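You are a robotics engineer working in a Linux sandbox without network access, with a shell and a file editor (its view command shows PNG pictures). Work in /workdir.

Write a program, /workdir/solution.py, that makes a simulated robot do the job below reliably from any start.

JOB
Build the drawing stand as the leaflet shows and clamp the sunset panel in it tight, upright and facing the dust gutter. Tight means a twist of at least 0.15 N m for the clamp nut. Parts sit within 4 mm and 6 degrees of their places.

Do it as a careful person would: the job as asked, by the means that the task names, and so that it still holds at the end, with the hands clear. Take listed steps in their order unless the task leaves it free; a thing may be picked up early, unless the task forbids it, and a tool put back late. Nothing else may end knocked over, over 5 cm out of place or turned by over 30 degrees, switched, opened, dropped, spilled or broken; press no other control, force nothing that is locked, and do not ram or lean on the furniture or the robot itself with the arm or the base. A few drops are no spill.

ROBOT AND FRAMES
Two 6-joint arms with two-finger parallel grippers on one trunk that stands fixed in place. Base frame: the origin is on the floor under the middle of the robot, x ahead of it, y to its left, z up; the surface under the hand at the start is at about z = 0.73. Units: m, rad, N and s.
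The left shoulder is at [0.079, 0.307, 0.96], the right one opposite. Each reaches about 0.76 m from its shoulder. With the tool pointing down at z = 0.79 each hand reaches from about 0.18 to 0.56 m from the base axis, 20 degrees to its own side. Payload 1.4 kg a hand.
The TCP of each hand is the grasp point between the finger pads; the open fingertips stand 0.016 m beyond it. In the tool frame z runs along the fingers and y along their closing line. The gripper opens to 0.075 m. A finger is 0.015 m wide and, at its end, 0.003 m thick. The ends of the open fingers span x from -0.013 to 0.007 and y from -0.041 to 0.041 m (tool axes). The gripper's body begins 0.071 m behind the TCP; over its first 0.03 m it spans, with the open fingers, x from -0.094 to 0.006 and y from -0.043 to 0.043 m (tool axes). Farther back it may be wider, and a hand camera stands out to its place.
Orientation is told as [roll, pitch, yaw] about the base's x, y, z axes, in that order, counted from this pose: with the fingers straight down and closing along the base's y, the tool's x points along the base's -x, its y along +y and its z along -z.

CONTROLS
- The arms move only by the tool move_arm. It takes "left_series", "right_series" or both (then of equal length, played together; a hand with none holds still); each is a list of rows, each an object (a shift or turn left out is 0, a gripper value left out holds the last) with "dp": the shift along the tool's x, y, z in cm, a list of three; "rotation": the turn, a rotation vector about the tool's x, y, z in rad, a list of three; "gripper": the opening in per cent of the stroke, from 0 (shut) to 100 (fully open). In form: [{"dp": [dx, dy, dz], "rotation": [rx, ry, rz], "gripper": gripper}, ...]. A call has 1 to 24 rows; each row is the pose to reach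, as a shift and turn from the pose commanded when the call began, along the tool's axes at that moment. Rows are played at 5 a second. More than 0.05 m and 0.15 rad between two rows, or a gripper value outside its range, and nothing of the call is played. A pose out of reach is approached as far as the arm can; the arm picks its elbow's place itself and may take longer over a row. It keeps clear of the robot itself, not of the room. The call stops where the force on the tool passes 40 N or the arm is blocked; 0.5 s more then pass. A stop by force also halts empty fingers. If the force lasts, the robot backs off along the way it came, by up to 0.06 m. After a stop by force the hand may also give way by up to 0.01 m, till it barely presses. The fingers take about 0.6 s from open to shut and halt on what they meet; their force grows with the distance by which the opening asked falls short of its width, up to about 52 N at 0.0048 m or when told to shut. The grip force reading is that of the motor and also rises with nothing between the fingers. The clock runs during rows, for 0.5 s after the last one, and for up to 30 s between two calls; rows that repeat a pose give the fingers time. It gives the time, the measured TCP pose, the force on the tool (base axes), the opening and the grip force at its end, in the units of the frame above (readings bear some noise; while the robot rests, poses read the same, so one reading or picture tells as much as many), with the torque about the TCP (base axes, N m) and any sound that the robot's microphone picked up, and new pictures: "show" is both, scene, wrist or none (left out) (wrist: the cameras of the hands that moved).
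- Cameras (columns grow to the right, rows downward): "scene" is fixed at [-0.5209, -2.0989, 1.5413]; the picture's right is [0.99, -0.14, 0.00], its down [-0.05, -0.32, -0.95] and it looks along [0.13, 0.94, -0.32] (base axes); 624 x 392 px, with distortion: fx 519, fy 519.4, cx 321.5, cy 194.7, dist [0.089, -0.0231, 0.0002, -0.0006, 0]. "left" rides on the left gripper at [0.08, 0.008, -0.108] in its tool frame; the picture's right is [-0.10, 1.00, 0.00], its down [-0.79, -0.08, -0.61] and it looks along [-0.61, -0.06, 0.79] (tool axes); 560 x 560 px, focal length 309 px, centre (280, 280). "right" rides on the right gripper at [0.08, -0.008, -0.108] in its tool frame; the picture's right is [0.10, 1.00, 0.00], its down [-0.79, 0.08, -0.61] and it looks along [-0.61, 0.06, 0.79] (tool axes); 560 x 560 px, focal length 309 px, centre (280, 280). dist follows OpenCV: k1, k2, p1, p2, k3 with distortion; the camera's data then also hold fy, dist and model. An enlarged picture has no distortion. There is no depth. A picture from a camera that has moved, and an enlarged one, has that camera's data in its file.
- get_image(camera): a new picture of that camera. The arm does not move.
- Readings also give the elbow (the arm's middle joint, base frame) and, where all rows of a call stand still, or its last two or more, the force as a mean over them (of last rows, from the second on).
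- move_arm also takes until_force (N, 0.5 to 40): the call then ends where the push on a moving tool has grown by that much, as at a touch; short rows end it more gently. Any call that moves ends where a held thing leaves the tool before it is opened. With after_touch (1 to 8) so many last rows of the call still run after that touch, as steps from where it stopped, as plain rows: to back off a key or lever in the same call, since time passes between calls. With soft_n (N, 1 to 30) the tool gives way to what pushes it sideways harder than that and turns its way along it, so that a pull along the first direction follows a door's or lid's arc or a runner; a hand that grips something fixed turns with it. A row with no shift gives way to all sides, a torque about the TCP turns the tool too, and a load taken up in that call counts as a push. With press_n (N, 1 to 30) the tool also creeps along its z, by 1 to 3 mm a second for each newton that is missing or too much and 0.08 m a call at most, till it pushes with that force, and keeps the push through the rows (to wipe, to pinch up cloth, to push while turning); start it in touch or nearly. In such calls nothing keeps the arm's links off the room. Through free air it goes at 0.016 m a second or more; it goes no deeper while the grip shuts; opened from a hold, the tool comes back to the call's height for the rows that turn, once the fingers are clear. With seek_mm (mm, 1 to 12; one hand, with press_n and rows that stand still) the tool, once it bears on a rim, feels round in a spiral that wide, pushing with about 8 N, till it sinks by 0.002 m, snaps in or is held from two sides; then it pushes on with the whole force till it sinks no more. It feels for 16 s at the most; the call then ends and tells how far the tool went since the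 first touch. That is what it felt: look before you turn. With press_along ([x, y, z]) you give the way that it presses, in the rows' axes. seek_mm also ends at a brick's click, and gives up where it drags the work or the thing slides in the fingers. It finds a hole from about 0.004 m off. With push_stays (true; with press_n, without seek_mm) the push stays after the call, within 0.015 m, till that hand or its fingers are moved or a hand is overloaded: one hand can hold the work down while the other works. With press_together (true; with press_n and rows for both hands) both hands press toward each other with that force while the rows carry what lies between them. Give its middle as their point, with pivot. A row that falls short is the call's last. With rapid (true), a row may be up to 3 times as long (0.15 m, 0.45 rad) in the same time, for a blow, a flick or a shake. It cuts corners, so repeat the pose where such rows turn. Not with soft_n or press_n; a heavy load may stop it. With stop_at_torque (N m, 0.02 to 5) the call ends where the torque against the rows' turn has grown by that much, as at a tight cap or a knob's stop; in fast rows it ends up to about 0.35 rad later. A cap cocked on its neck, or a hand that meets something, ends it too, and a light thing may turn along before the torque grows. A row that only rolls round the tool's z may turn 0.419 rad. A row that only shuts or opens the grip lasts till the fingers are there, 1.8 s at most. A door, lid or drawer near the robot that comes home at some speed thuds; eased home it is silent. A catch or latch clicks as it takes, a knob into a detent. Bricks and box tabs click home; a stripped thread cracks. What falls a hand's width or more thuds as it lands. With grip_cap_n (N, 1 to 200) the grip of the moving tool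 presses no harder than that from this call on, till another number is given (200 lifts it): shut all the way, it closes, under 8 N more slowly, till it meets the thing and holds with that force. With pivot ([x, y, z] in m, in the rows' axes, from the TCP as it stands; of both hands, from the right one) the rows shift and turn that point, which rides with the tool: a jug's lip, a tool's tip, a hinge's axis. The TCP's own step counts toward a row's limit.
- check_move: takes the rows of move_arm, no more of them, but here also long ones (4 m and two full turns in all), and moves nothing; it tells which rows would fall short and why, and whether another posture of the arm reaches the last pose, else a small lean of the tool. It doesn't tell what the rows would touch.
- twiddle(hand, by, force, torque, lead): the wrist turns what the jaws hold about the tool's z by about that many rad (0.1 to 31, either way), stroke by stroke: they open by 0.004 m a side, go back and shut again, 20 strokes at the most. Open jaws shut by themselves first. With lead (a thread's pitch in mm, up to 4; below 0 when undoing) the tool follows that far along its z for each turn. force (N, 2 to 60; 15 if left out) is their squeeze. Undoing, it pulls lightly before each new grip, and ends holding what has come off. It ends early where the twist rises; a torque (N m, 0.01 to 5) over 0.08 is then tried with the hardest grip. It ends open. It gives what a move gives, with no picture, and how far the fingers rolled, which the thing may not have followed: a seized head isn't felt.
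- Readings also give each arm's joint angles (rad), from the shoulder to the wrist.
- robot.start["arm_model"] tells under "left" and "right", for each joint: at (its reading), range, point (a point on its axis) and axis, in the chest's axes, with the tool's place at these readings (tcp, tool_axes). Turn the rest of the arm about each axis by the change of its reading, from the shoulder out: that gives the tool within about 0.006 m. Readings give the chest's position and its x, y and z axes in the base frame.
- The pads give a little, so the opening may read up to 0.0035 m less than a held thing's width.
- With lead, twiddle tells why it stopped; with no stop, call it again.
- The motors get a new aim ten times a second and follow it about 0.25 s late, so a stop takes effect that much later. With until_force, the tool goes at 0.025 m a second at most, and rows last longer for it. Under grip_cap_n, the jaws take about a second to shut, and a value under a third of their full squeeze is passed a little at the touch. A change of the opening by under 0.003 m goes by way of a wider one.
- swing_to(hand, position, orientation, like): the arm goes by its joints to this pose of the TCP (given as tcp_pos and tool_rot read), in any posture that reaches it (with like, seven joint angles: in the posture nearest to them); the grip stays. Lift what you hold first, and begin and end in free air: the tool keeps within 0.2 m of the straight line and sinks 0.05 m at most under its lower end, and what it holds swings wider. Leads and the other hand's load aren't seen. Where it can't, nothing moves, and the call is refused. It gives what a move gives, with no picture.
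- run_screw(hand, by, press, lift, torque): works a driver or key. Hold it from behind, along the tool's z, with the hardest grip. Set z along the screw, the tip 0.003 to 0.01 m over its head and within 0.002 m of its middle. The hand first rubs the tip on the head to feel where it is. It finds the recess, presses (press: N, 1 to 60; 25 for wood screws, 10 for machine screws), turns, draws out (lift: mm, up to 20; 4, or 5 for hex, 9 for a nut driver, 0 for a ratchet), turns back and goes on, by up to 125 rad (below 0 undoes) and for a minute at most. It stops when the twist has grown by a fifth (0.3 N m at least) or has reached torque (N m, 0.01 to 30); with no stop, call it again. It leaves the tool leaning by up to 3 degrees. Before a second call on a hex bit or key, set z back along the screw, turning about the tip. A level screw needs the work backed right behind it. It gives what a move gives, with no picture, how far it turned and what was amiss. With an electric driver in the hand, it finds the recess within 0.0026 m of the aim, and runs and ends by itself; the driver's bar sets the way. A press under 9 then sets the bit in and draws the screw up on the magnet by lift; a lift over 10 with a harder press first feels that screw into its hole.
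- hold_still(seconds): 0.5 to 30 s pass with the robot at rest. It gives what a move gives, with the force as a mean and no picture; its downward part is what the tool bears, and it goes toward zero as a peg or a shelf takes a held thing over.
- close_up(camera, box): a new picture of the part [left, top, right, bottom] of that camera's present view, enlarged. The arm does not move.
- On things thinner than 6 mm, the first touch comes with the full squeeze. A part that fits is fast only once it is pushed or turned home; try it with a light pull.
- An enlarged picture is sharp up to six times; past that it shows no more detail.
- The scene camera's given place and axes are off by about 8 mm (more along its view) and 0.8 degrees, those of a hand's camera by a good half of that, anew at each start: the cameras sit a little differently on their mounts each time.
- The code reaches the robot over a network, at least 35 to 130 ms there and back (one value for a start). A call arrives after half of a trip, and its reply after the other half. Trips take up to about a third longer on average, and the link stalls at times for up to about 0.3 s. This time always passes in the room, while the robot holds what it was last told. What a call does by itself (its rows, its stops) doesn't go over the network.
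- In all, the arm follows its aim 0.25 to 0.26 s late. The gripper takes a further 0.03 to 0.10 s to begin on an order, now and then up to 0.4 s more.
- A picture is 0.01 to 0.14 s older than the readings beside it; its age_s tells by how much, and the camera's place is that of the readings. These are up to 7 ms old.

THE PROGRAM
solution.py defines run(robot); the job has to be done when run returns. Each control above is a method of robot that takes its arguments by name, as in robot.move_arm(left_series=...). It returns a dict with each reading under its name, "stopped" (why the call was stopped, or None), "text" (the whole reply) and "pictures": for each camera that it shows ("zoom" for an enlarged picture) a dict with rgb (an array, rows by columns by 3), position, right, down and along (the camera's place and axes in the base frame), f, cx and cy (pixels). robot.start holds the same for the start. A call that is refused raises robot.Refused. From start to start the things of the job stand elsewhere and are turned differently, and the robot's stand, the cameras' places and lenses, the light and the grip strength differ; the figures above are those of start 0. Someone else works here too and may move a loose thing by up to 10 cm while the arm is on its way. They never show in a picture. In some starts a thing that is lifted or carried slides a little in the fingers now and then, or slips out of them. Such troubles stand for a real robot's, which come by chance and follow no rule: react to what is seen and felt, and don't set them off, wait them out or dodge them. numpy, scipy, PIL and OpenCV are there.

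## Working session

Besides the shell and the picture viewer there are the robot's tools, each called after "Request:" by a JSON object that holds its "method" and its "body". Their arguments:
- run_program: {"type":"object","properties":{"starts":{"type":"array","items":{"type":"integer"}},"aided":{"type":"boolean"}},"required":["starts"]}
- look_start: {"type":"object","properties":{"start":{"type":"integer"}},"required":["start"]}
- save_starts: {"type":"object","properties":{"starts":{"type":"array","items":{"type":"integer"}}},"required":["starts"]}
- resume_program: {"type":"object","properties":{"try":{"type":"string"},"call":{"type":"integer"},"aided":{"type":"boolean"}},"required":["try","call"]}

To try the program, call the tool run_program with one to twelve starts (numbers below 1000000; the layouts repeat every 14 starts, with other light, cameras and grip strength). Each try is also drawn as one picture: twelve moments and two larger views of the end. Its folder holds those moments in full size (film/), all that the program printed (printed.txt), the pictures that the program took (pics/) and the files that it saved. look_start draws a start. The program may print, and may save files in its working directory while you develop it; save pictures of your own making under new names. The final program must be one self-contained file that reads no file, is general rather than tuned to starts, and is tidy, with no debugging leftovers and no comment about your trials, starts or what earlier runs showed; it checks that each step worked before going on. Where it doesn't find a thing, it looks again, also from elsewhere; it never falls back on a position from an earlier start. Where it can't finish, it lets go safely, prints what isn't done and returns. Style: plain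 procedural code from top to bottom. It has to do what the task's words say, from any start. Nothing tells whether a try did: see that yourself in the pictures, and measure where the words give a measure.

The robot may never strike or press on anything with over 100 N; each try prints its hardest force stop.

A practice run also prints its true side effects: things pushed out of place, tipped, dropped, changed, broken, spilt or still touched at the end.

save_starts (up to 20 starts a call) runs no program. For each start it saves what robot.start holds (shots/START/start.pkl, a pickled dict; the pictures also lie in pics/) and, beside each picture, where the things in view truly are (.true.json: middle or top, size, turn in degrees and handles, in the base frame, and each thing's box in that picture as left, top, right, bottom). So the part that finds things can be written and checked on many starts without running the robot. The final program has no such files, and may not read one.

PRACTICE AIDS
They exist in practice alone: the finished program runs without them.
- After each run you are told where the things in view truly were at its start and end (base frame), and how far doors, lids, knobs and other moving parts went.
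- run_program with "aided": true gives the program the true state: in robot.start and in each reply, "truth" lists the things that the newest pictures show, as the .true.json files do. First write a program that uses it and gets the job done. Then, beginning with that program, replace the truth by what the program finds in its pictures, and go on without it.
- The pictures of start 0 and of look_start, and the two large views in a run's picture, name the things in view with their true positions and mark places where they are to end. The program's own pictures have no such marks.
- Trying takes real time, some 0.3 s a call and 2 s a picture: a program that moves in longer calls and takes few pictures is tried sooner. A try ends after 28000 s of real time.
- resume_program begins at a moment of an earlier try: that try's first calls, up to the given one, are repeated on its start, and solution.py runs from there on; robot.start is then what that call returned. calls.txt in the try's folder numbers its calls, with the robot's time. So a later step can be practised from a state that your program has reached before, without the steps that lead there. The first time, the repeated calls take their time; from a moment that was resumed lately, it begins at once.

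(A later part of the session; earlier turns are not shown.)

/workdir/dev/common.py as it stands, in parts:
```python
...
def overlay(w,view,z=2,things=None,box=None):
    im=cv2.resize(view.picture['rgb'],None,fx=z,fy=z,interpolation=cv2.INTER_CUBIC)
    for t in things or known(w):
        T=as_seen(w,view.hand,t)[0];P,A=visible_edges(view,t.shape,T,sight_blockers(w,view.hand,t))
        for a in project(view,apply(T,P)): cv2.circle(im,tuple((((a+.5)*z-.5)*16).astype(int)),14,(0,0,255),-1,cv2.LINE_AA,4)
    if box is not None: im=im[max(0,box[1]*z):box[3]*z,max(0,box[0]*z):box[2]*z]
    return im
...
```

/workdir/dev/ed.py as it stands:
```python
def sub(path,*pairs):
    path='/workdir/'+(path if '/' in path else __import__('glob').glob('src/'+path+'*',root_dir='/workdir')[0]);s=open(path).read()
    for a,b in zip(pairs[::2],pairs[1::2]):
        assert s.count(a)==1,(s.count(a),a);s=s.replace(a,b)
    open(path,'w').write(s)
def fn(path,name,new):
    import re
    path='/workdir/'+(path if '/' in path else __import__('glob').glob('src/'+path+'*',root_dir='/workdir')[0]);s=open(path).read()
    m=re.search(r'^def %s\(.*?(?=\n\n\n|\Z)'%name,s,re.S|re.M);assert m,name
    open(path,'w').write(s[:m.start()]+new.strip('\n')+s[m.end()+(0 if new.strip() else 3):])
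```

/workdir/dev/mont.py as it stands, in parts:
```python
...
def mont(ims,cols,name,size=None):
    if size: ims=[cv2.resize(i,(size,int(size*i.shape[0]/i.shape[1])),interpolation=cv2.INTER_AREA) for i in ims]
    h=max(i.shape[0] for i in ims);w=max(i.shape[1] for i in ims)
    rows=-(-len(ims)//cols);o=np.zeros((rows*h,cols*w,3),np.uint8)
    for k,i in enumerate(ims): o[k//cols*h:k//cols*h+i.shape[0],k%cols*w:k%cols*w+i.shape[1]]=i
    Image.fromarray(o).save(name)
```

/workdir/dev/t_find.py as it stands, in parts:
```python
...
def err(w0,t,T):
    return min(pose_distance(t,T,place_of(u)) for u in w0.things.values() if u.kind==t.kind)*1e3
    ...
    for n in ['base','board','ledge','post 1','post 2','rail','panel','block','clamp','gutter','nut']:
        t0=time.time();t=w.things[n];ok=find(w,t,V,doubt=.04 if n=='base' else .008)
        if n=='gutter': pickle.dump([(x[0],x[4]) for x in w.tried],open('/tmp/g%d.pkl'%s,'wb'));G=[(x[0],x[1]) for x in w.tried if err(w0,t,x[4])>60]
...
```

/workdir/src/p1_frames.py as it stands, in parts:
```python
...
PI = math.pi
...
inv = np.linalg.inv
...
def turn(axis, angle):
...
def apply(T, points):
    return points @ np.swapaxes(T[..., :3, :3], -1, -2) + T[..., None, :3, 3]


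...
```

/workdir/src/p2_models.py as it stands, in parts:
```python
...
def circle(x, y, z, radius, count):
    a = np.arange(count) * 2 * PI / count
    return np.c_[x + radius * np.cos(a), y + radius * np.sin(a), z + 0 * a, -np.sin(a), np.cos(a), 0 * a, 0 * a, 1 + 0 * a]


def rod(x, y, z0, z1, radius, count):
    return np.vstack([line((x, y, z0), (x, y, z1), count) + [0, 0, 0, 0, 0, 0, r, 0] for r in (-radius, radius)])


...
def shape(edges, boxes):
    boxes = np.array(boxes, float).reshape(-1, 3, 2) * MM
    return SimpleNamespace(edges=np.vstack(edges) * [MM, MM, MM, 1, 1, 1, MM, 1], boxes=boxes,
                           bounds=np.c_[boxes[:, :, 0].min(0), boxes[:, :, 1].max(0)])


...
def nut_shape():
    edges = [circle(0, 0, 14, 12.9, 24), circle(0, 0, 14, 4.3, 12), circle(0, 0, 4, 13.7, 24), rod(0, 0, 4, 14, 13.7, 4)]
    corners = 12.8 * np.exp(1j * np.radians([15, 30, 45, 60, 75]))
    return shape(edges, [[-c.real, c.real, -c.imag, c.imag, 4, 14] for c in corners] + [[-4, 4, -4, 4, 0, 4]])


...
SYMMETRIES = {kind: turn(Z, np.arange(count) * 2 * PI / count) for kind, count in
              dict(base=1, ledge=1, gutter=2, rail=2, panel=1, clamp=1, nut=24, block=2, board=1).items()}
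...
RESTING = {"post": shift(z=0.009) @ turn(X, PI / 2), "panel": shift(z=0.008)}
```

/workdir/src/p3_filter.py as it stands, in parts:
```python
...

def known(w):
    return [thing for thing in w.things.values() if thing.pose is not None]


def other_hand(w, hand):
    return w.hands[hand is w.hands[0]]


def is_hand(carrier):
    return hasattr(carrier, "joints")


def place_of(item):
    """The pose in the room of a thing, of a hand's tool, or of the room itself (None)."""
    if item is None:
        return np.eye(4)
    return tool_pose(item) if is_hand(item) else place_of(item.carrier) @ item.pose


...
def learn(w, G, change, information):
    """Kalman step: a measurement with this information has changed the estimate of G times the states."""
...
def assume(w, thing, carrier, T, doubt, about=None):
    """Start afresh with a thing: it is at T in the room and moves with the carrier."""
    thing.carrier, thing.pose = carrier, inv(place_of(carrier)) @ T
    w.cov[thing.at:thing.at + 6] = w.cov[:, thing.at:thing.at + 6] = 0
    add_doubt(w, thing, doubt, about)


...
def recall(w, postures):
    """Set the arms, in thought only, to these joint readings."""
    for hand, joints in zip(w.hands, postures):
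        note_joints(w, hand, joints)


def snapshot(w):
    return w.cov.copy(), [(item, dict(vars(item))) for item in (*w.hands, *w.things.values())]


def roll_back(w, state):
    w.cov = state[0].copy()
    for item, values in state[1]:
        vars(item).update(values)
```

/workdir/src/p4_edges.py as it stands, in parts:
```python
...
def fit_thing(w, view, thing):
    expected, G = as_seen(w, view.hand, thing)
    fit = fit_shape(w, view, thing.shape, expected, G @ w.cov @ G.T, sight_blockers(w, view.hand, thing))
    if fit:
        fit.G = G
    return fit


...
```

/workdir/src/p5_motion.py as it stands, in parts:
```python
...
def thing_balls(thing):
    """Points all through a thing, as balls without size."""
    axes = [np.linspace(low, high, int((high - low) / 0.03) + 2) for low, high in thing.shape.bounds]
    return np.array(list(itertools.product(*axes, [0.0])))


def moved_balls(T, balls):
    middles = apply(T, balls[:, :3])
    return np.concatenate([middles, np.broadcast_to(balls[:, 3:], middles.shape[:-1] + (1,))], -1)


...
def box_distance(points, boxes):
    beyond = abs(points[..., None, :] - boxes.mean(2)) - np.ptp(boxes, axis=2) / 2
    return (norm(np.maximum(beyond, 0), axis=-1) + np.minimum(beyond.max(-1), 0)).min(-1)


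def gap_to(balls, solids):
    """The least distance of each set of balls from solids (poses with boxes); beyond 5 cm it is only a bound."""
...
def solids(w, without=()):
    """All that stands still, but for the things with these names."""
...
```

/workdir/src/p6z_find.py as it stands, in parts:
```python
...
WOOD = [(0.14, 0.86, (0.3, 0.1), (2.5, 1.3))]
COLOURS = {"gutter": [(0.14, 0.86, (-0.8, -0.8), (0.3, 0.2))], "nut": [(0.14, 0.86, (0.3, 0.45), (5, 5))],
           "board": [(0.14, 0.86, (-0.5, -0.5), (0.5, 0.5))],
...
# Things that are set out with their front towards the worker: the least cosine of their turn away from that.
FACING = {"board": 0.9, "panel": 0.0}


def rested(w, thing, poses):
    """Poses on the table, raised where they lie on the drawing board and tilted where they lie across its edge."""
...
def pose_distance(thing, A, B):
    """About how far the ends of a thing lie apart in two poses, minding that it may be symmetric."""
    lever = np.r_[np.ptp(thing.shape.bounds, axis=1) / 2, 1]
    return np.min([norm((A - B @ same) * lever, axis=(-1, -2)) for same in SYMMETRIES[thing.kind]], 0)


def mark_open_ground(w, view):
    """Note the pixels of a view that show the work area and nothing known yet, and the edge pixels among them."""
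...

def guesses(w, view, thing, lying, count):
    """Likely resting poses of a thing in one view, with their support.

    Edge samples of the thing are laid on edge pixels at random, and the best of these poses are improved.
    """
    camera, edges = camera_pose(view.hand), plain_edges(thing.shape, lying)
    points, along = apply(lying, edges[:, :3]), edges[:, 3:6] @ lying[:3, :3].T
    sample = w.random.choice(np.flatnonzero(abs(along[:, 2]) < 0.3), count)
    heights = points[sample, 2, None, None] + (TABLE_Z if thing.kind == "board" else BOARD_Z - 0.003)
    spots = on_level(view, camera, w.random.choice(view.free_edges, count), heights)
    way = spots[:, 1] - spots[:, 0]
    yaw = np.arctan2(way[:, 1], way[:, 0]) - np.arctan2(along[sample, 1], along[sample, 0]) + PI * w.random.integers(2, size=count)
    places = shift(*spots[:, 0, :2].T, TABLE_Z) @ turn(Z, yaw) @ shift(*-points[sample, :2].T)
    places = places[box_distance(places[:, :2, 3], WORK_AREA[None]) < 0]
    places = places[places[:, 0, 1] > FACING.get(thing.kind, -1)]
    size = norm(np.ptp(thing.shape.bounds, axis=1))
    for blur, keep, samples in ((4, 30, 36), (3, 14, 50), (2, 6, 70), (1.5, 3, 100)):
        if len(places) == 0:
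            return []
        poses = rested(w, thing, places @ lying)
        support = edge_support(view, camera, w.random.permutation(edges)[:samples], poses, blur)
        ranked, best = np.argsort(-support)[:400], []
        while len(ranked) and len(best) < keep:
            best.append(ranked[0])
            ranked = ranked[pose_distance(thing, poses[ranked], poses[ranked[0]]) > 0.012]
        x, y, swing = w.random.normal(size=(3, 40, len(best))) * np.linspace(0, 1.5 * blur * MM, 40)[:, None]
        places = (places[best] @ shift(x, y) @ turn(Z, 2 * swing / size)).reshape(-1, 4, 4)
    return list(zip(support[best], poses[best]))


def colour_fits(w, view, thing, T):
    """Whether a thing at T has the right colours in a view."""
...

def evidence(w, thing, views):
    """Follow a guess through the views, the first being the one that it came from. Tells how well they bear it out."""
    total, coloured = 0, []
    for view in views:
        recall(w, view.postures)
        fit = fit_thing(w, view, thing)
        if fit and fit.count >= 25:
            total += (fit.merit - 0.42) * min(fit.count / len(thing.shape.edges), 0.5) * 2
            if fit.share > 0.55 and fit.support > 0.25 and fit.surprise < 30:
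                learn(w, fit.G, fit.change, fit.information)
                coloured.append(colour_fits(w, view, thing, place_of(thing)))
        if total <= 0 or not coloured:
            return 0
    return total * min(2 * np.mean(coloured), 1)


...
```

View /workdir/tmp/a.png

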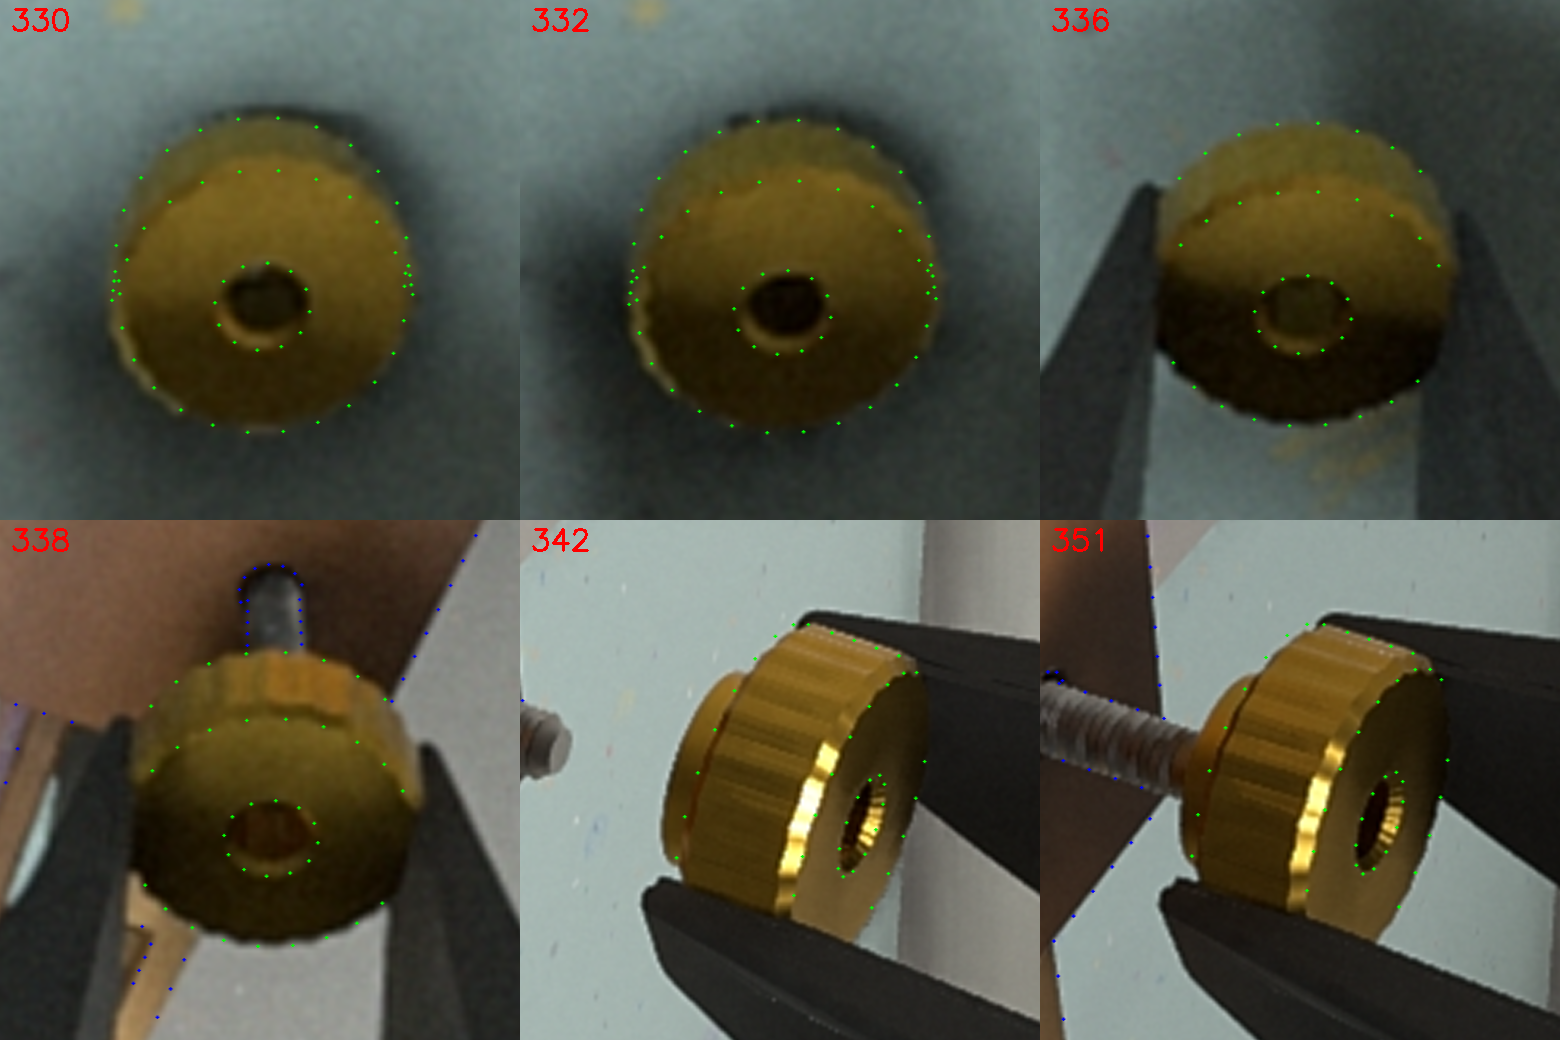

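```bash
cd /workdir/dev; cat > x.py <<'E'
from ed import *
sub('p6z','(0.3, 0.2))]','(0.05, -0.04))]')
sub('p2','''    edges = [circle(0, 0, 14, 12.9, 24), circle(0, 0, 14, 4.3, 12), circle(0, 0, 4, 13.7, 24), rod(0, 0, 4, 14, 13.7, 4)]
''','''    edges = [circle(0, 0, 14, 13.2, 24), circle(0, 0, 14, 4.2, 12), circle(0, 0, 4, 13.5, 24), circle(0, 0, 0, 9.2, 16),
             rod(0, 0, 4, 14, 13.7, 4)]
''','[[-4, 4, -4, 4, 0, 4]]','[[-8, 8, -4, 4, 0, 4], [-4, 4, -8, 8, 0, 4]]')
fn('p3','known','''
def known(w):
    return [thing for thing in w.things.values() if is_known(thing)]


def is_known(item):
    return item is None or is_hand(item) or (item.pose is not None and is_known(item.carrier))
''')
sub('p6z','''    places = places[box_distance(places[:, :2, 3], WORK_AREA[None]) < 0]
    places = places[places[:, 0, 1] > FACING.get(thing.kind, -1)]
''','''    places = places[possible(w, thing, places)]
''','''def guesses(''','''def possible(w, thing, places):
    """Which of these places on the table can be the thing's. The nuts beside the other kit belong to that."""
    allowed = (box_distance(places[:, :2, 3], WORK_AREA[None]) < 0) & (places[:, 0, 1] > FACING.get(thing.kind, -2))
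    if thing.kind == "nut" and is_known(w.things["board"]):
        allowed &= apply(inv(w.things["board"].pose), places[:, :3, 3])[:, 0] > -0.3
    return allowed


def guesses(''')
fn('p6z','evidence','''
def witness(thing, fit):
    """How much one fit speaks for the thing being there, or against it."""
    return (fit.merit - 0.42) * min(2 * fit.count / len(thing.shape.edges), 1)


def evidence(w, thing, views):
    """Follow a guess through the views, the first being the one that it came from. Tells how well they bear it out."""
    total, coloured = 0, []
    for view in views:
        recall(w, view.postures)
        fit = fit_thing(w, view, thing)
        if fit and fit.count >= 25:
            total += witness(thing, fit)
            if fit.share > 0.55 and fit.support > 0.25 and fit.surprise < 30:
                learn(w, fit.G, fit.change, fit.information)
                coloured.append(colour_fits(w, view, thing, place_of(thing)))
        if total <= 0 or not coloured:
            return 0
    inside = moved_balls(place_of(thing), thing_balls(thing))
    if thing.kind != "board" and gap_to(inside, solids(w, [thing.name, "board", "panel", "block"])[2:]) < -0.006:
        total /= 3
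    return total * min(2 * np.mean(coloured), 1)
''')
fn('p6z','find','''
def find(w, thing, views):
    """Search the views for a thing that rests on the table or the board. Tells whether it was found."""
    thing.pose, thing.carrier, found, tried = None, None, [], []
    before, postures, block = snapshot(w), [hand.joints for hand in w.hands], w.things["block"]
    for view in views:
        recall(w, view.postures)
        mark_open_ground(w, view)
        likely = guesses(w, view, thing, RESTING.get(thing.kind, np.eye(4)), 3000) if len(view.free_edges) else []
        if thing.kind == "panel" and is_known(block):
            slotted = block.pose @ SYMMETRIES["block"] @ RESTING["panel"] @ turn(X, w.random.uniform(-0.06, 0.06))
            likely += [(0.9, T) for T in slotted[possible(w, thing, slotted)]]
        found += [(support, T, view) for support, T in likely if colour_fits(w, view, thing, T)]
    doubt, tilt = 0.008 if known(w) else 0.04, 0.001 if thing.kind in ("board", "block") else 0.06

    def try_out(T, view):
        roll_back(w, before)
        assume(w, thing, None, T, [doubt, doubt, 0.05 * tilt + 0.0003, tilt, tilt, 0.06])
        weight = evidence(w, thing, sorted(views, key=lambda v: (v is not view, v.hand is not view.hand)))
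        tried.append(SimpleNamespace(weight=weight, state=snapshot(w), guess=T, view=view, pose=thing.pose))

    for _, T, view in sorted(found, key=lambda guess: -guess[0]):
        if len(tried) < 10 and sum(pose_distance(thing, T, trial.guess) < 0.015 for trial in tried) < 2:
            try_out(T, view)
    best = max(tried, key=lambda trial: trial.weight, default=None)
    if best and thing.kind in LOOKALIKES:
        for angle in LOOKALIKES[thing.kind]:
            try_out(best.pose @ turn(Z, angle), best.view)
        best = max(tried, key=lambda trial: trial.weight)
    roll_back(w, best.state if best and best.weight > 0.3 else before)
    recall(w, postures)
    w.tried = tried
    return thing.pose is not None
''')
sub('p6z','''FACING = {"board": 0.9, "panel": 0.0}
''','''FACING = {"board": 0.9, "panel": 0.0}
# Turns that change a thing's looks only a little.
LOOKALIKES = {"clamp": (PI / 2, PI, -PI / 2), "ledge": (PI,)}
''')
s=open('t_find.py').read()
s=s[:s.index("        t0=time.time()")]+'''        t0=time.time();t=w.things[n];ok=find(w,t,V)
        good=max([x.weight for x in w.tried if err(w0,t,x.pose)<28],default=0);bad=max([x.weight for x in w.tried if err(w0,t,x.pose)>=45],default=0)
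        if good>1.0 and good>1.25*bad and err(w0,t,t.pose)<28: continue
        print('  %-6s'%n,'%4.0f'%err(w0,t,t.pose) if ok else 'NONE','%.1fs'%(time.time()-t0),*['(%.1f %.0f>%.0f)'%(x.weight,err(w0,t,x.guess),err(w0,t,x.pose)) for x in w.tried],flush=True)
    ims=[]
    for v in V: recall(w,v.postures);ims.append(overlay(w,v))
    mont(ims,4,'/workdir/tmp/g%d.png'%s,480)
'''
open('t_find.py','w').write(s)
E
python x.py; export OMP_NUM_THREADS=1; (python t_find.py 0 1 2 3 4 5 6 > /tmp/f1.txt &  python t_find.py 7 8 9 10 11 12 13 > /tmp/f2.txt; wait); cat /tmp/f1.txt /tmp/f2.txt | cut -c1-170; cat t_carry.py maps.py
```

```text
start 0
  panel  NONE 1.5s (0.0 128>128) (0.0 288>273) (0.0 530>512) (0.0 312>293)
  block    41 3.6s (0.0 167>171) (0.0 58>61) (0.0 186>185) (0.0 157>158) (0.0 121>125) (0.0 132>132) (0.0 238>252) (0.4 36>41) (0.0 470>470) (0.0 29>28)
start 1
start 2
start 3
  clamp    11 6.0s (2.1 13>11) (2.1 14>11) (1.8 74>74) (1.6 74>74) (0.6 52>52) (0.7 54>53) (0.9 52>53) (0.6 50>51) (0.0 546>546) (0.0 549>549) (0.5 52>52) (1.6 74>74) (0.
start 4
start 5
start 6
  panel    16 3.5s (0.3 3>13) (0.3 5>16) (0.0 44>60) (0.0 41>41) (0.0 52>64) (0.0 69>61) (0.0 602>607) (0.0 582>582) (0.0 430>436) (0.0 395>395)
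  nut       8 1.5s (0.6 7>8) (0.6 7>7)
start 7
start 8
start 9
start 10
start 11
  nut       8 2.3s (0.8 8>8) (0.8 8>8) (0.7 25>10)
start 12
  rail   NONE 2.1s (0.3 10>8) (0.0 209>211) (0.0 222>224) (0.0 149>149) (0.0 171>171) (0.0 127>127) (0.0 678>678) (0.0 146>146) (0.0 160>160)
  nut      13 1.7s (0.9 16>13) (0.8 16>14)
start 13
  panel    21 2.4s (0.8 13>21) (0.0 38>40) (0.0 142>142)
from common import *
for s in range(14):
    w=world(s);B=place_of(w.things['base']);site=building_site(w)
    yaw,tilt=(v.ravel() for v in np.meshgrid(np.arange(36)*PI/18,np.arange(0,1.21,.15)))
    out=[]
    for hand in w.hands:
        for peg in(-1,1):
            T=peg_grip(B,peg,yaw,tilt);c=reach_cost(hand,T,shift(z=.05)@T);c2=touch_cost(w,hand,c,np.full(len(c),.02),['base'],T)
            out.append('%s%+d:%.2f/%.2f'%(hand.name[0],peg,np.where(np.isfinite(c),tilt,9).min(),np.where(np.isfinite(c2),tilt,9).min()))
    t0=time.time();p=plan_carry(w,site)
    near=sorted((float(outline_gap(w.things['base'],B[None],place_of(t),t.shape.bounds)[0].round(3)),t.name) for t in known(w) if t.kind not in('base','board'))[:2]
    print(s,B[:3,3],'%.0f'%np.degrees(heading(B)),'site %.3f'%site[0,3],*out,p is not None,'%.1fs'%(time.time()-t0),near)
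from common import *
def draw(w,extra=(),label=''):
    im=np.full((330,560,3),255,np.uint8)
    px=lambda P:np.c_[280-P[:,1]*480,400-P[:,0]*480].astype(np.int32)
    for t in known(w):
        cv2.polylines(im,[cv2.convexHull(px(corners(t)))],True,(0,0,0) if t.kind!='board' else (150,150,150),1,cv2.LINE_AA)
        if t.kind not in('board','block'): cv2.putText(im,t.name[:2],tuple(px(middle(t)[None])[0]+[-7,3]),0,.35,(255,0,0),1,cv2.LINE_AA)
    b=w.things['base']
    for T,c in [(place_of(b),(0,0,0)),(building_site(w),(0,170,0))]+[(T,(0,0,255)) for T in extra]:
        cv2.polylines(im,[cv2.convexHull(px(corners(b,T))),px(apply(T,np.array([[-.1,-.035,0],[.1,-.035,0]])))],True,c,1,cv2.LINE_AA)
    cv2.putText(im,label,(5,20),0,.7,(0,0,255),2);return im
if __name__=='__main__':
    ims=[draw(world(s),label=str(s)) for s in range(14)]+[np.zeros((330,560,3),np.uint8)]
    from PIL import Image;Image.fromarray(np.vstack([np.hstack(ims[k:k+3]) for k in range(0,15,3)])).save('/workdir/tmp/a.png')
```

View /workdir/tmp/g12.png

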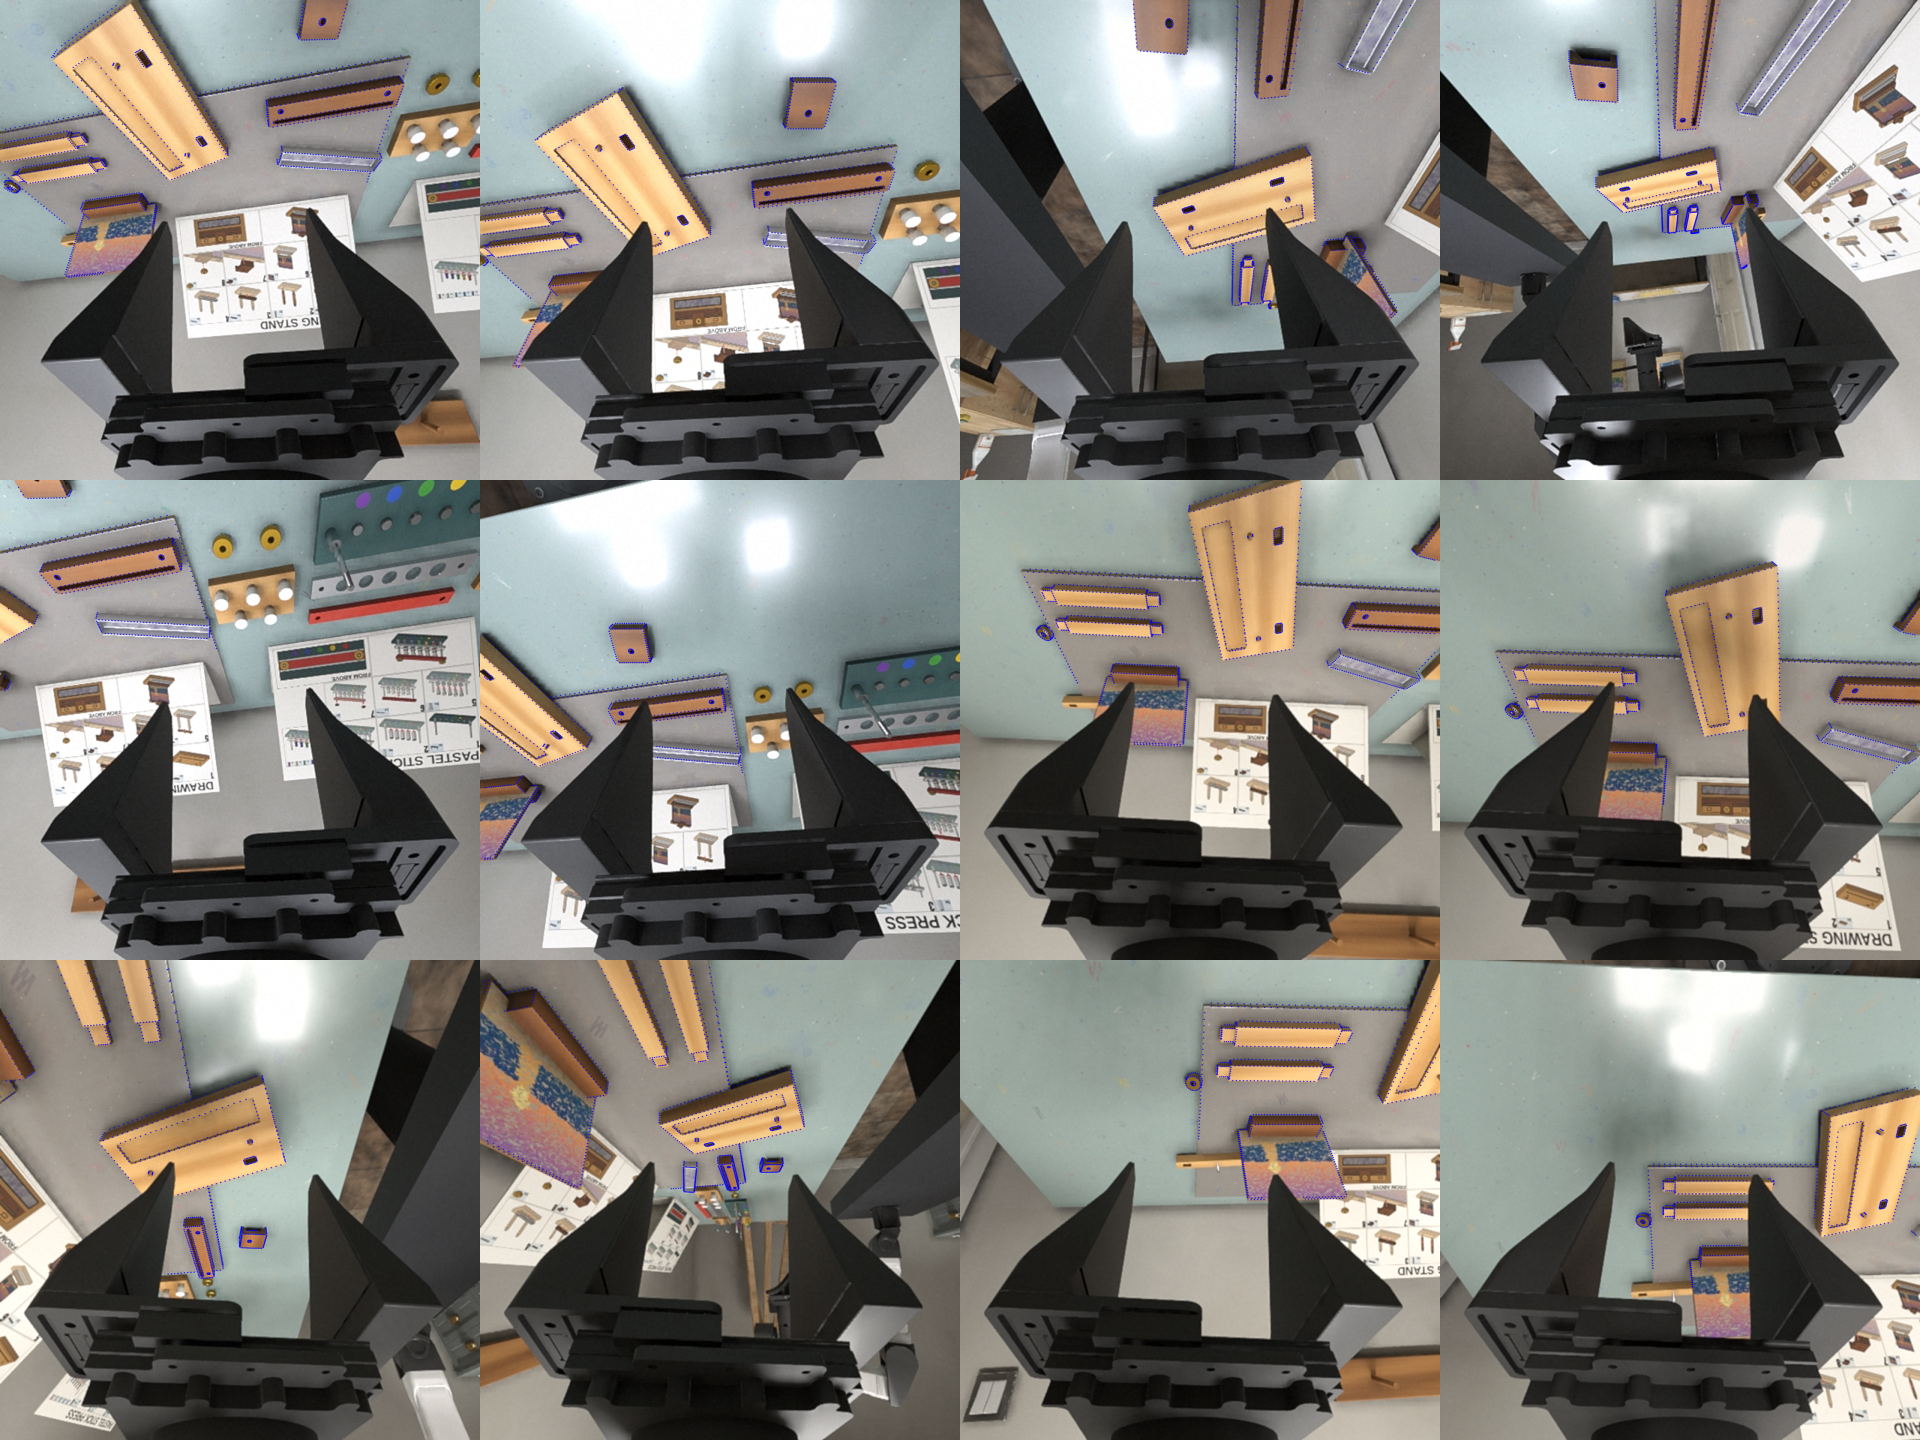

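```bash
cd /workdir/dev; export OMP_NUM_THREADS=1; python maps.py; python t_carry.py
```

```text
0 [0.41 0.02 0.74] -160 site 0.325 l-1:0.00/0.00 l+1:0.00/0.00 r-1:0.00/0.00 r+1:0.00/0.00 True 0.5s [(0.029, 'gutter'), (0.074, 'ledge')]
1 [0.35 0.02 0.74] -19 site 0.316 l-1:0.00/0.00 l+1:0.00/0.00 r-1:0.00/0.00 r+1:0.00/0.00 True 0.4s [(0.054, 'post 1'), (0.054, 'post 2')]
2 [0.43 0.08 0.74] 81 site 0.317 l-1:0.00/0.00 l+1:0.00/0.00 r-1:0.00/0.00 r+1:0.45/0.45 False 0.0s [(0.037, 'post 2'), (0.044, 'post 1')]
3 [0.42 0.03 0.74] 3 site 0.325 l-1:0.00/0.00 l+1:0.00/0.00 r-1:0.00/0.00 r+1:0.45/0.45 True 0.4s [(0.05, 'post 1'), (0.053, 'post 2')]
4 [0.35 0.01 0.74] -39 site 0.308 l-1:0.00/0.00 l+1:0.00/0.00 r-1:0.00/0.00 r+1:0.00/0.00 True 0.5s [(0.032, 'post 1'), (0.057, 'post 2')]
5 [ 0.38 -0.08  0.74] 178 site 0.315 l-1:0.30/0.30 l+1:0.00/0.00 r-1:0.00/0.00 r+1:0.00/0.00 True 0.4s [(0.041, 'rail'), (0.043, 'ledge')]
6 [ 0.34 -0.09  0.74] 6 site 0.289 l-1:0.00/0.00 l+1:0.00/0.00 r-1:0.00/0.00 r+1:0.00/0.00 True 0.4s [(0.065, 'gutter'), (0.071, 'ledge')]
7 [0.35 0.03 0.74] 47 site 0.314 l-1:0.00/0.00 l+1:0.00/0.00 r-1:0.00/0.00 r+1:0.00/0.00 False 0.0s [(0.062, 'gutter'), (0.072, 'ledge')]
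8 [0.51 0.11 0.74] 6 site 0.325 l-1:0.00/0.00 l+1:0.30/0.30 r-1:0.45/0.45 r+1:0.90/0.90 False 0.4s [(0.043, 'panel'), (0.061, 'block')]
9 [0.42 0.06 0.74] -176 site 0.325 l-1:0.00/0.00 l+1:0.00/0.00 r-1:0.30/0.30 r+1:0.00/0.00 False 0.4s [(0.042, 'ledge'), (0.047, 'gutter')]
10 [0.43 0.06 0.74] 174 site 0.325 l-1:0.00/0.00 l+1:0.00/0.00 r-1:0.45/0.45 r+1:0.00/0.00 True 0.4s [(0.058, 'nut'), (0.06, 'post 2')]
11 [0.43 0.04 0.74] 179 site 0.315 l-1:0.00/0.00 l+1:0.00/0.00 r-1:0.45/0.45 r+1:0.00/0.00 True 0.4s [(0.02, 'clamp'), (0.048, 'gutter')]
12 [ 0.44 -0.04  0.74] 16 site 0.325 l-1:0.00/0.00 l+1:0.45/0.45 r-1:0.00/0.00 r+1:0.00/0.00 False 0.4s [(0.078, 'post 1'), (0.085, 'ledge')]
13 [0.52 0.05 0.74] 3 site 0.325 l-1:0.00/0.00 l+1:0.45/0.45 r-1:0.00/0.00 r+1:0.75/0.75 False 0.4s [(0.044, 'panel'), (0.047, 'clamp')]
```

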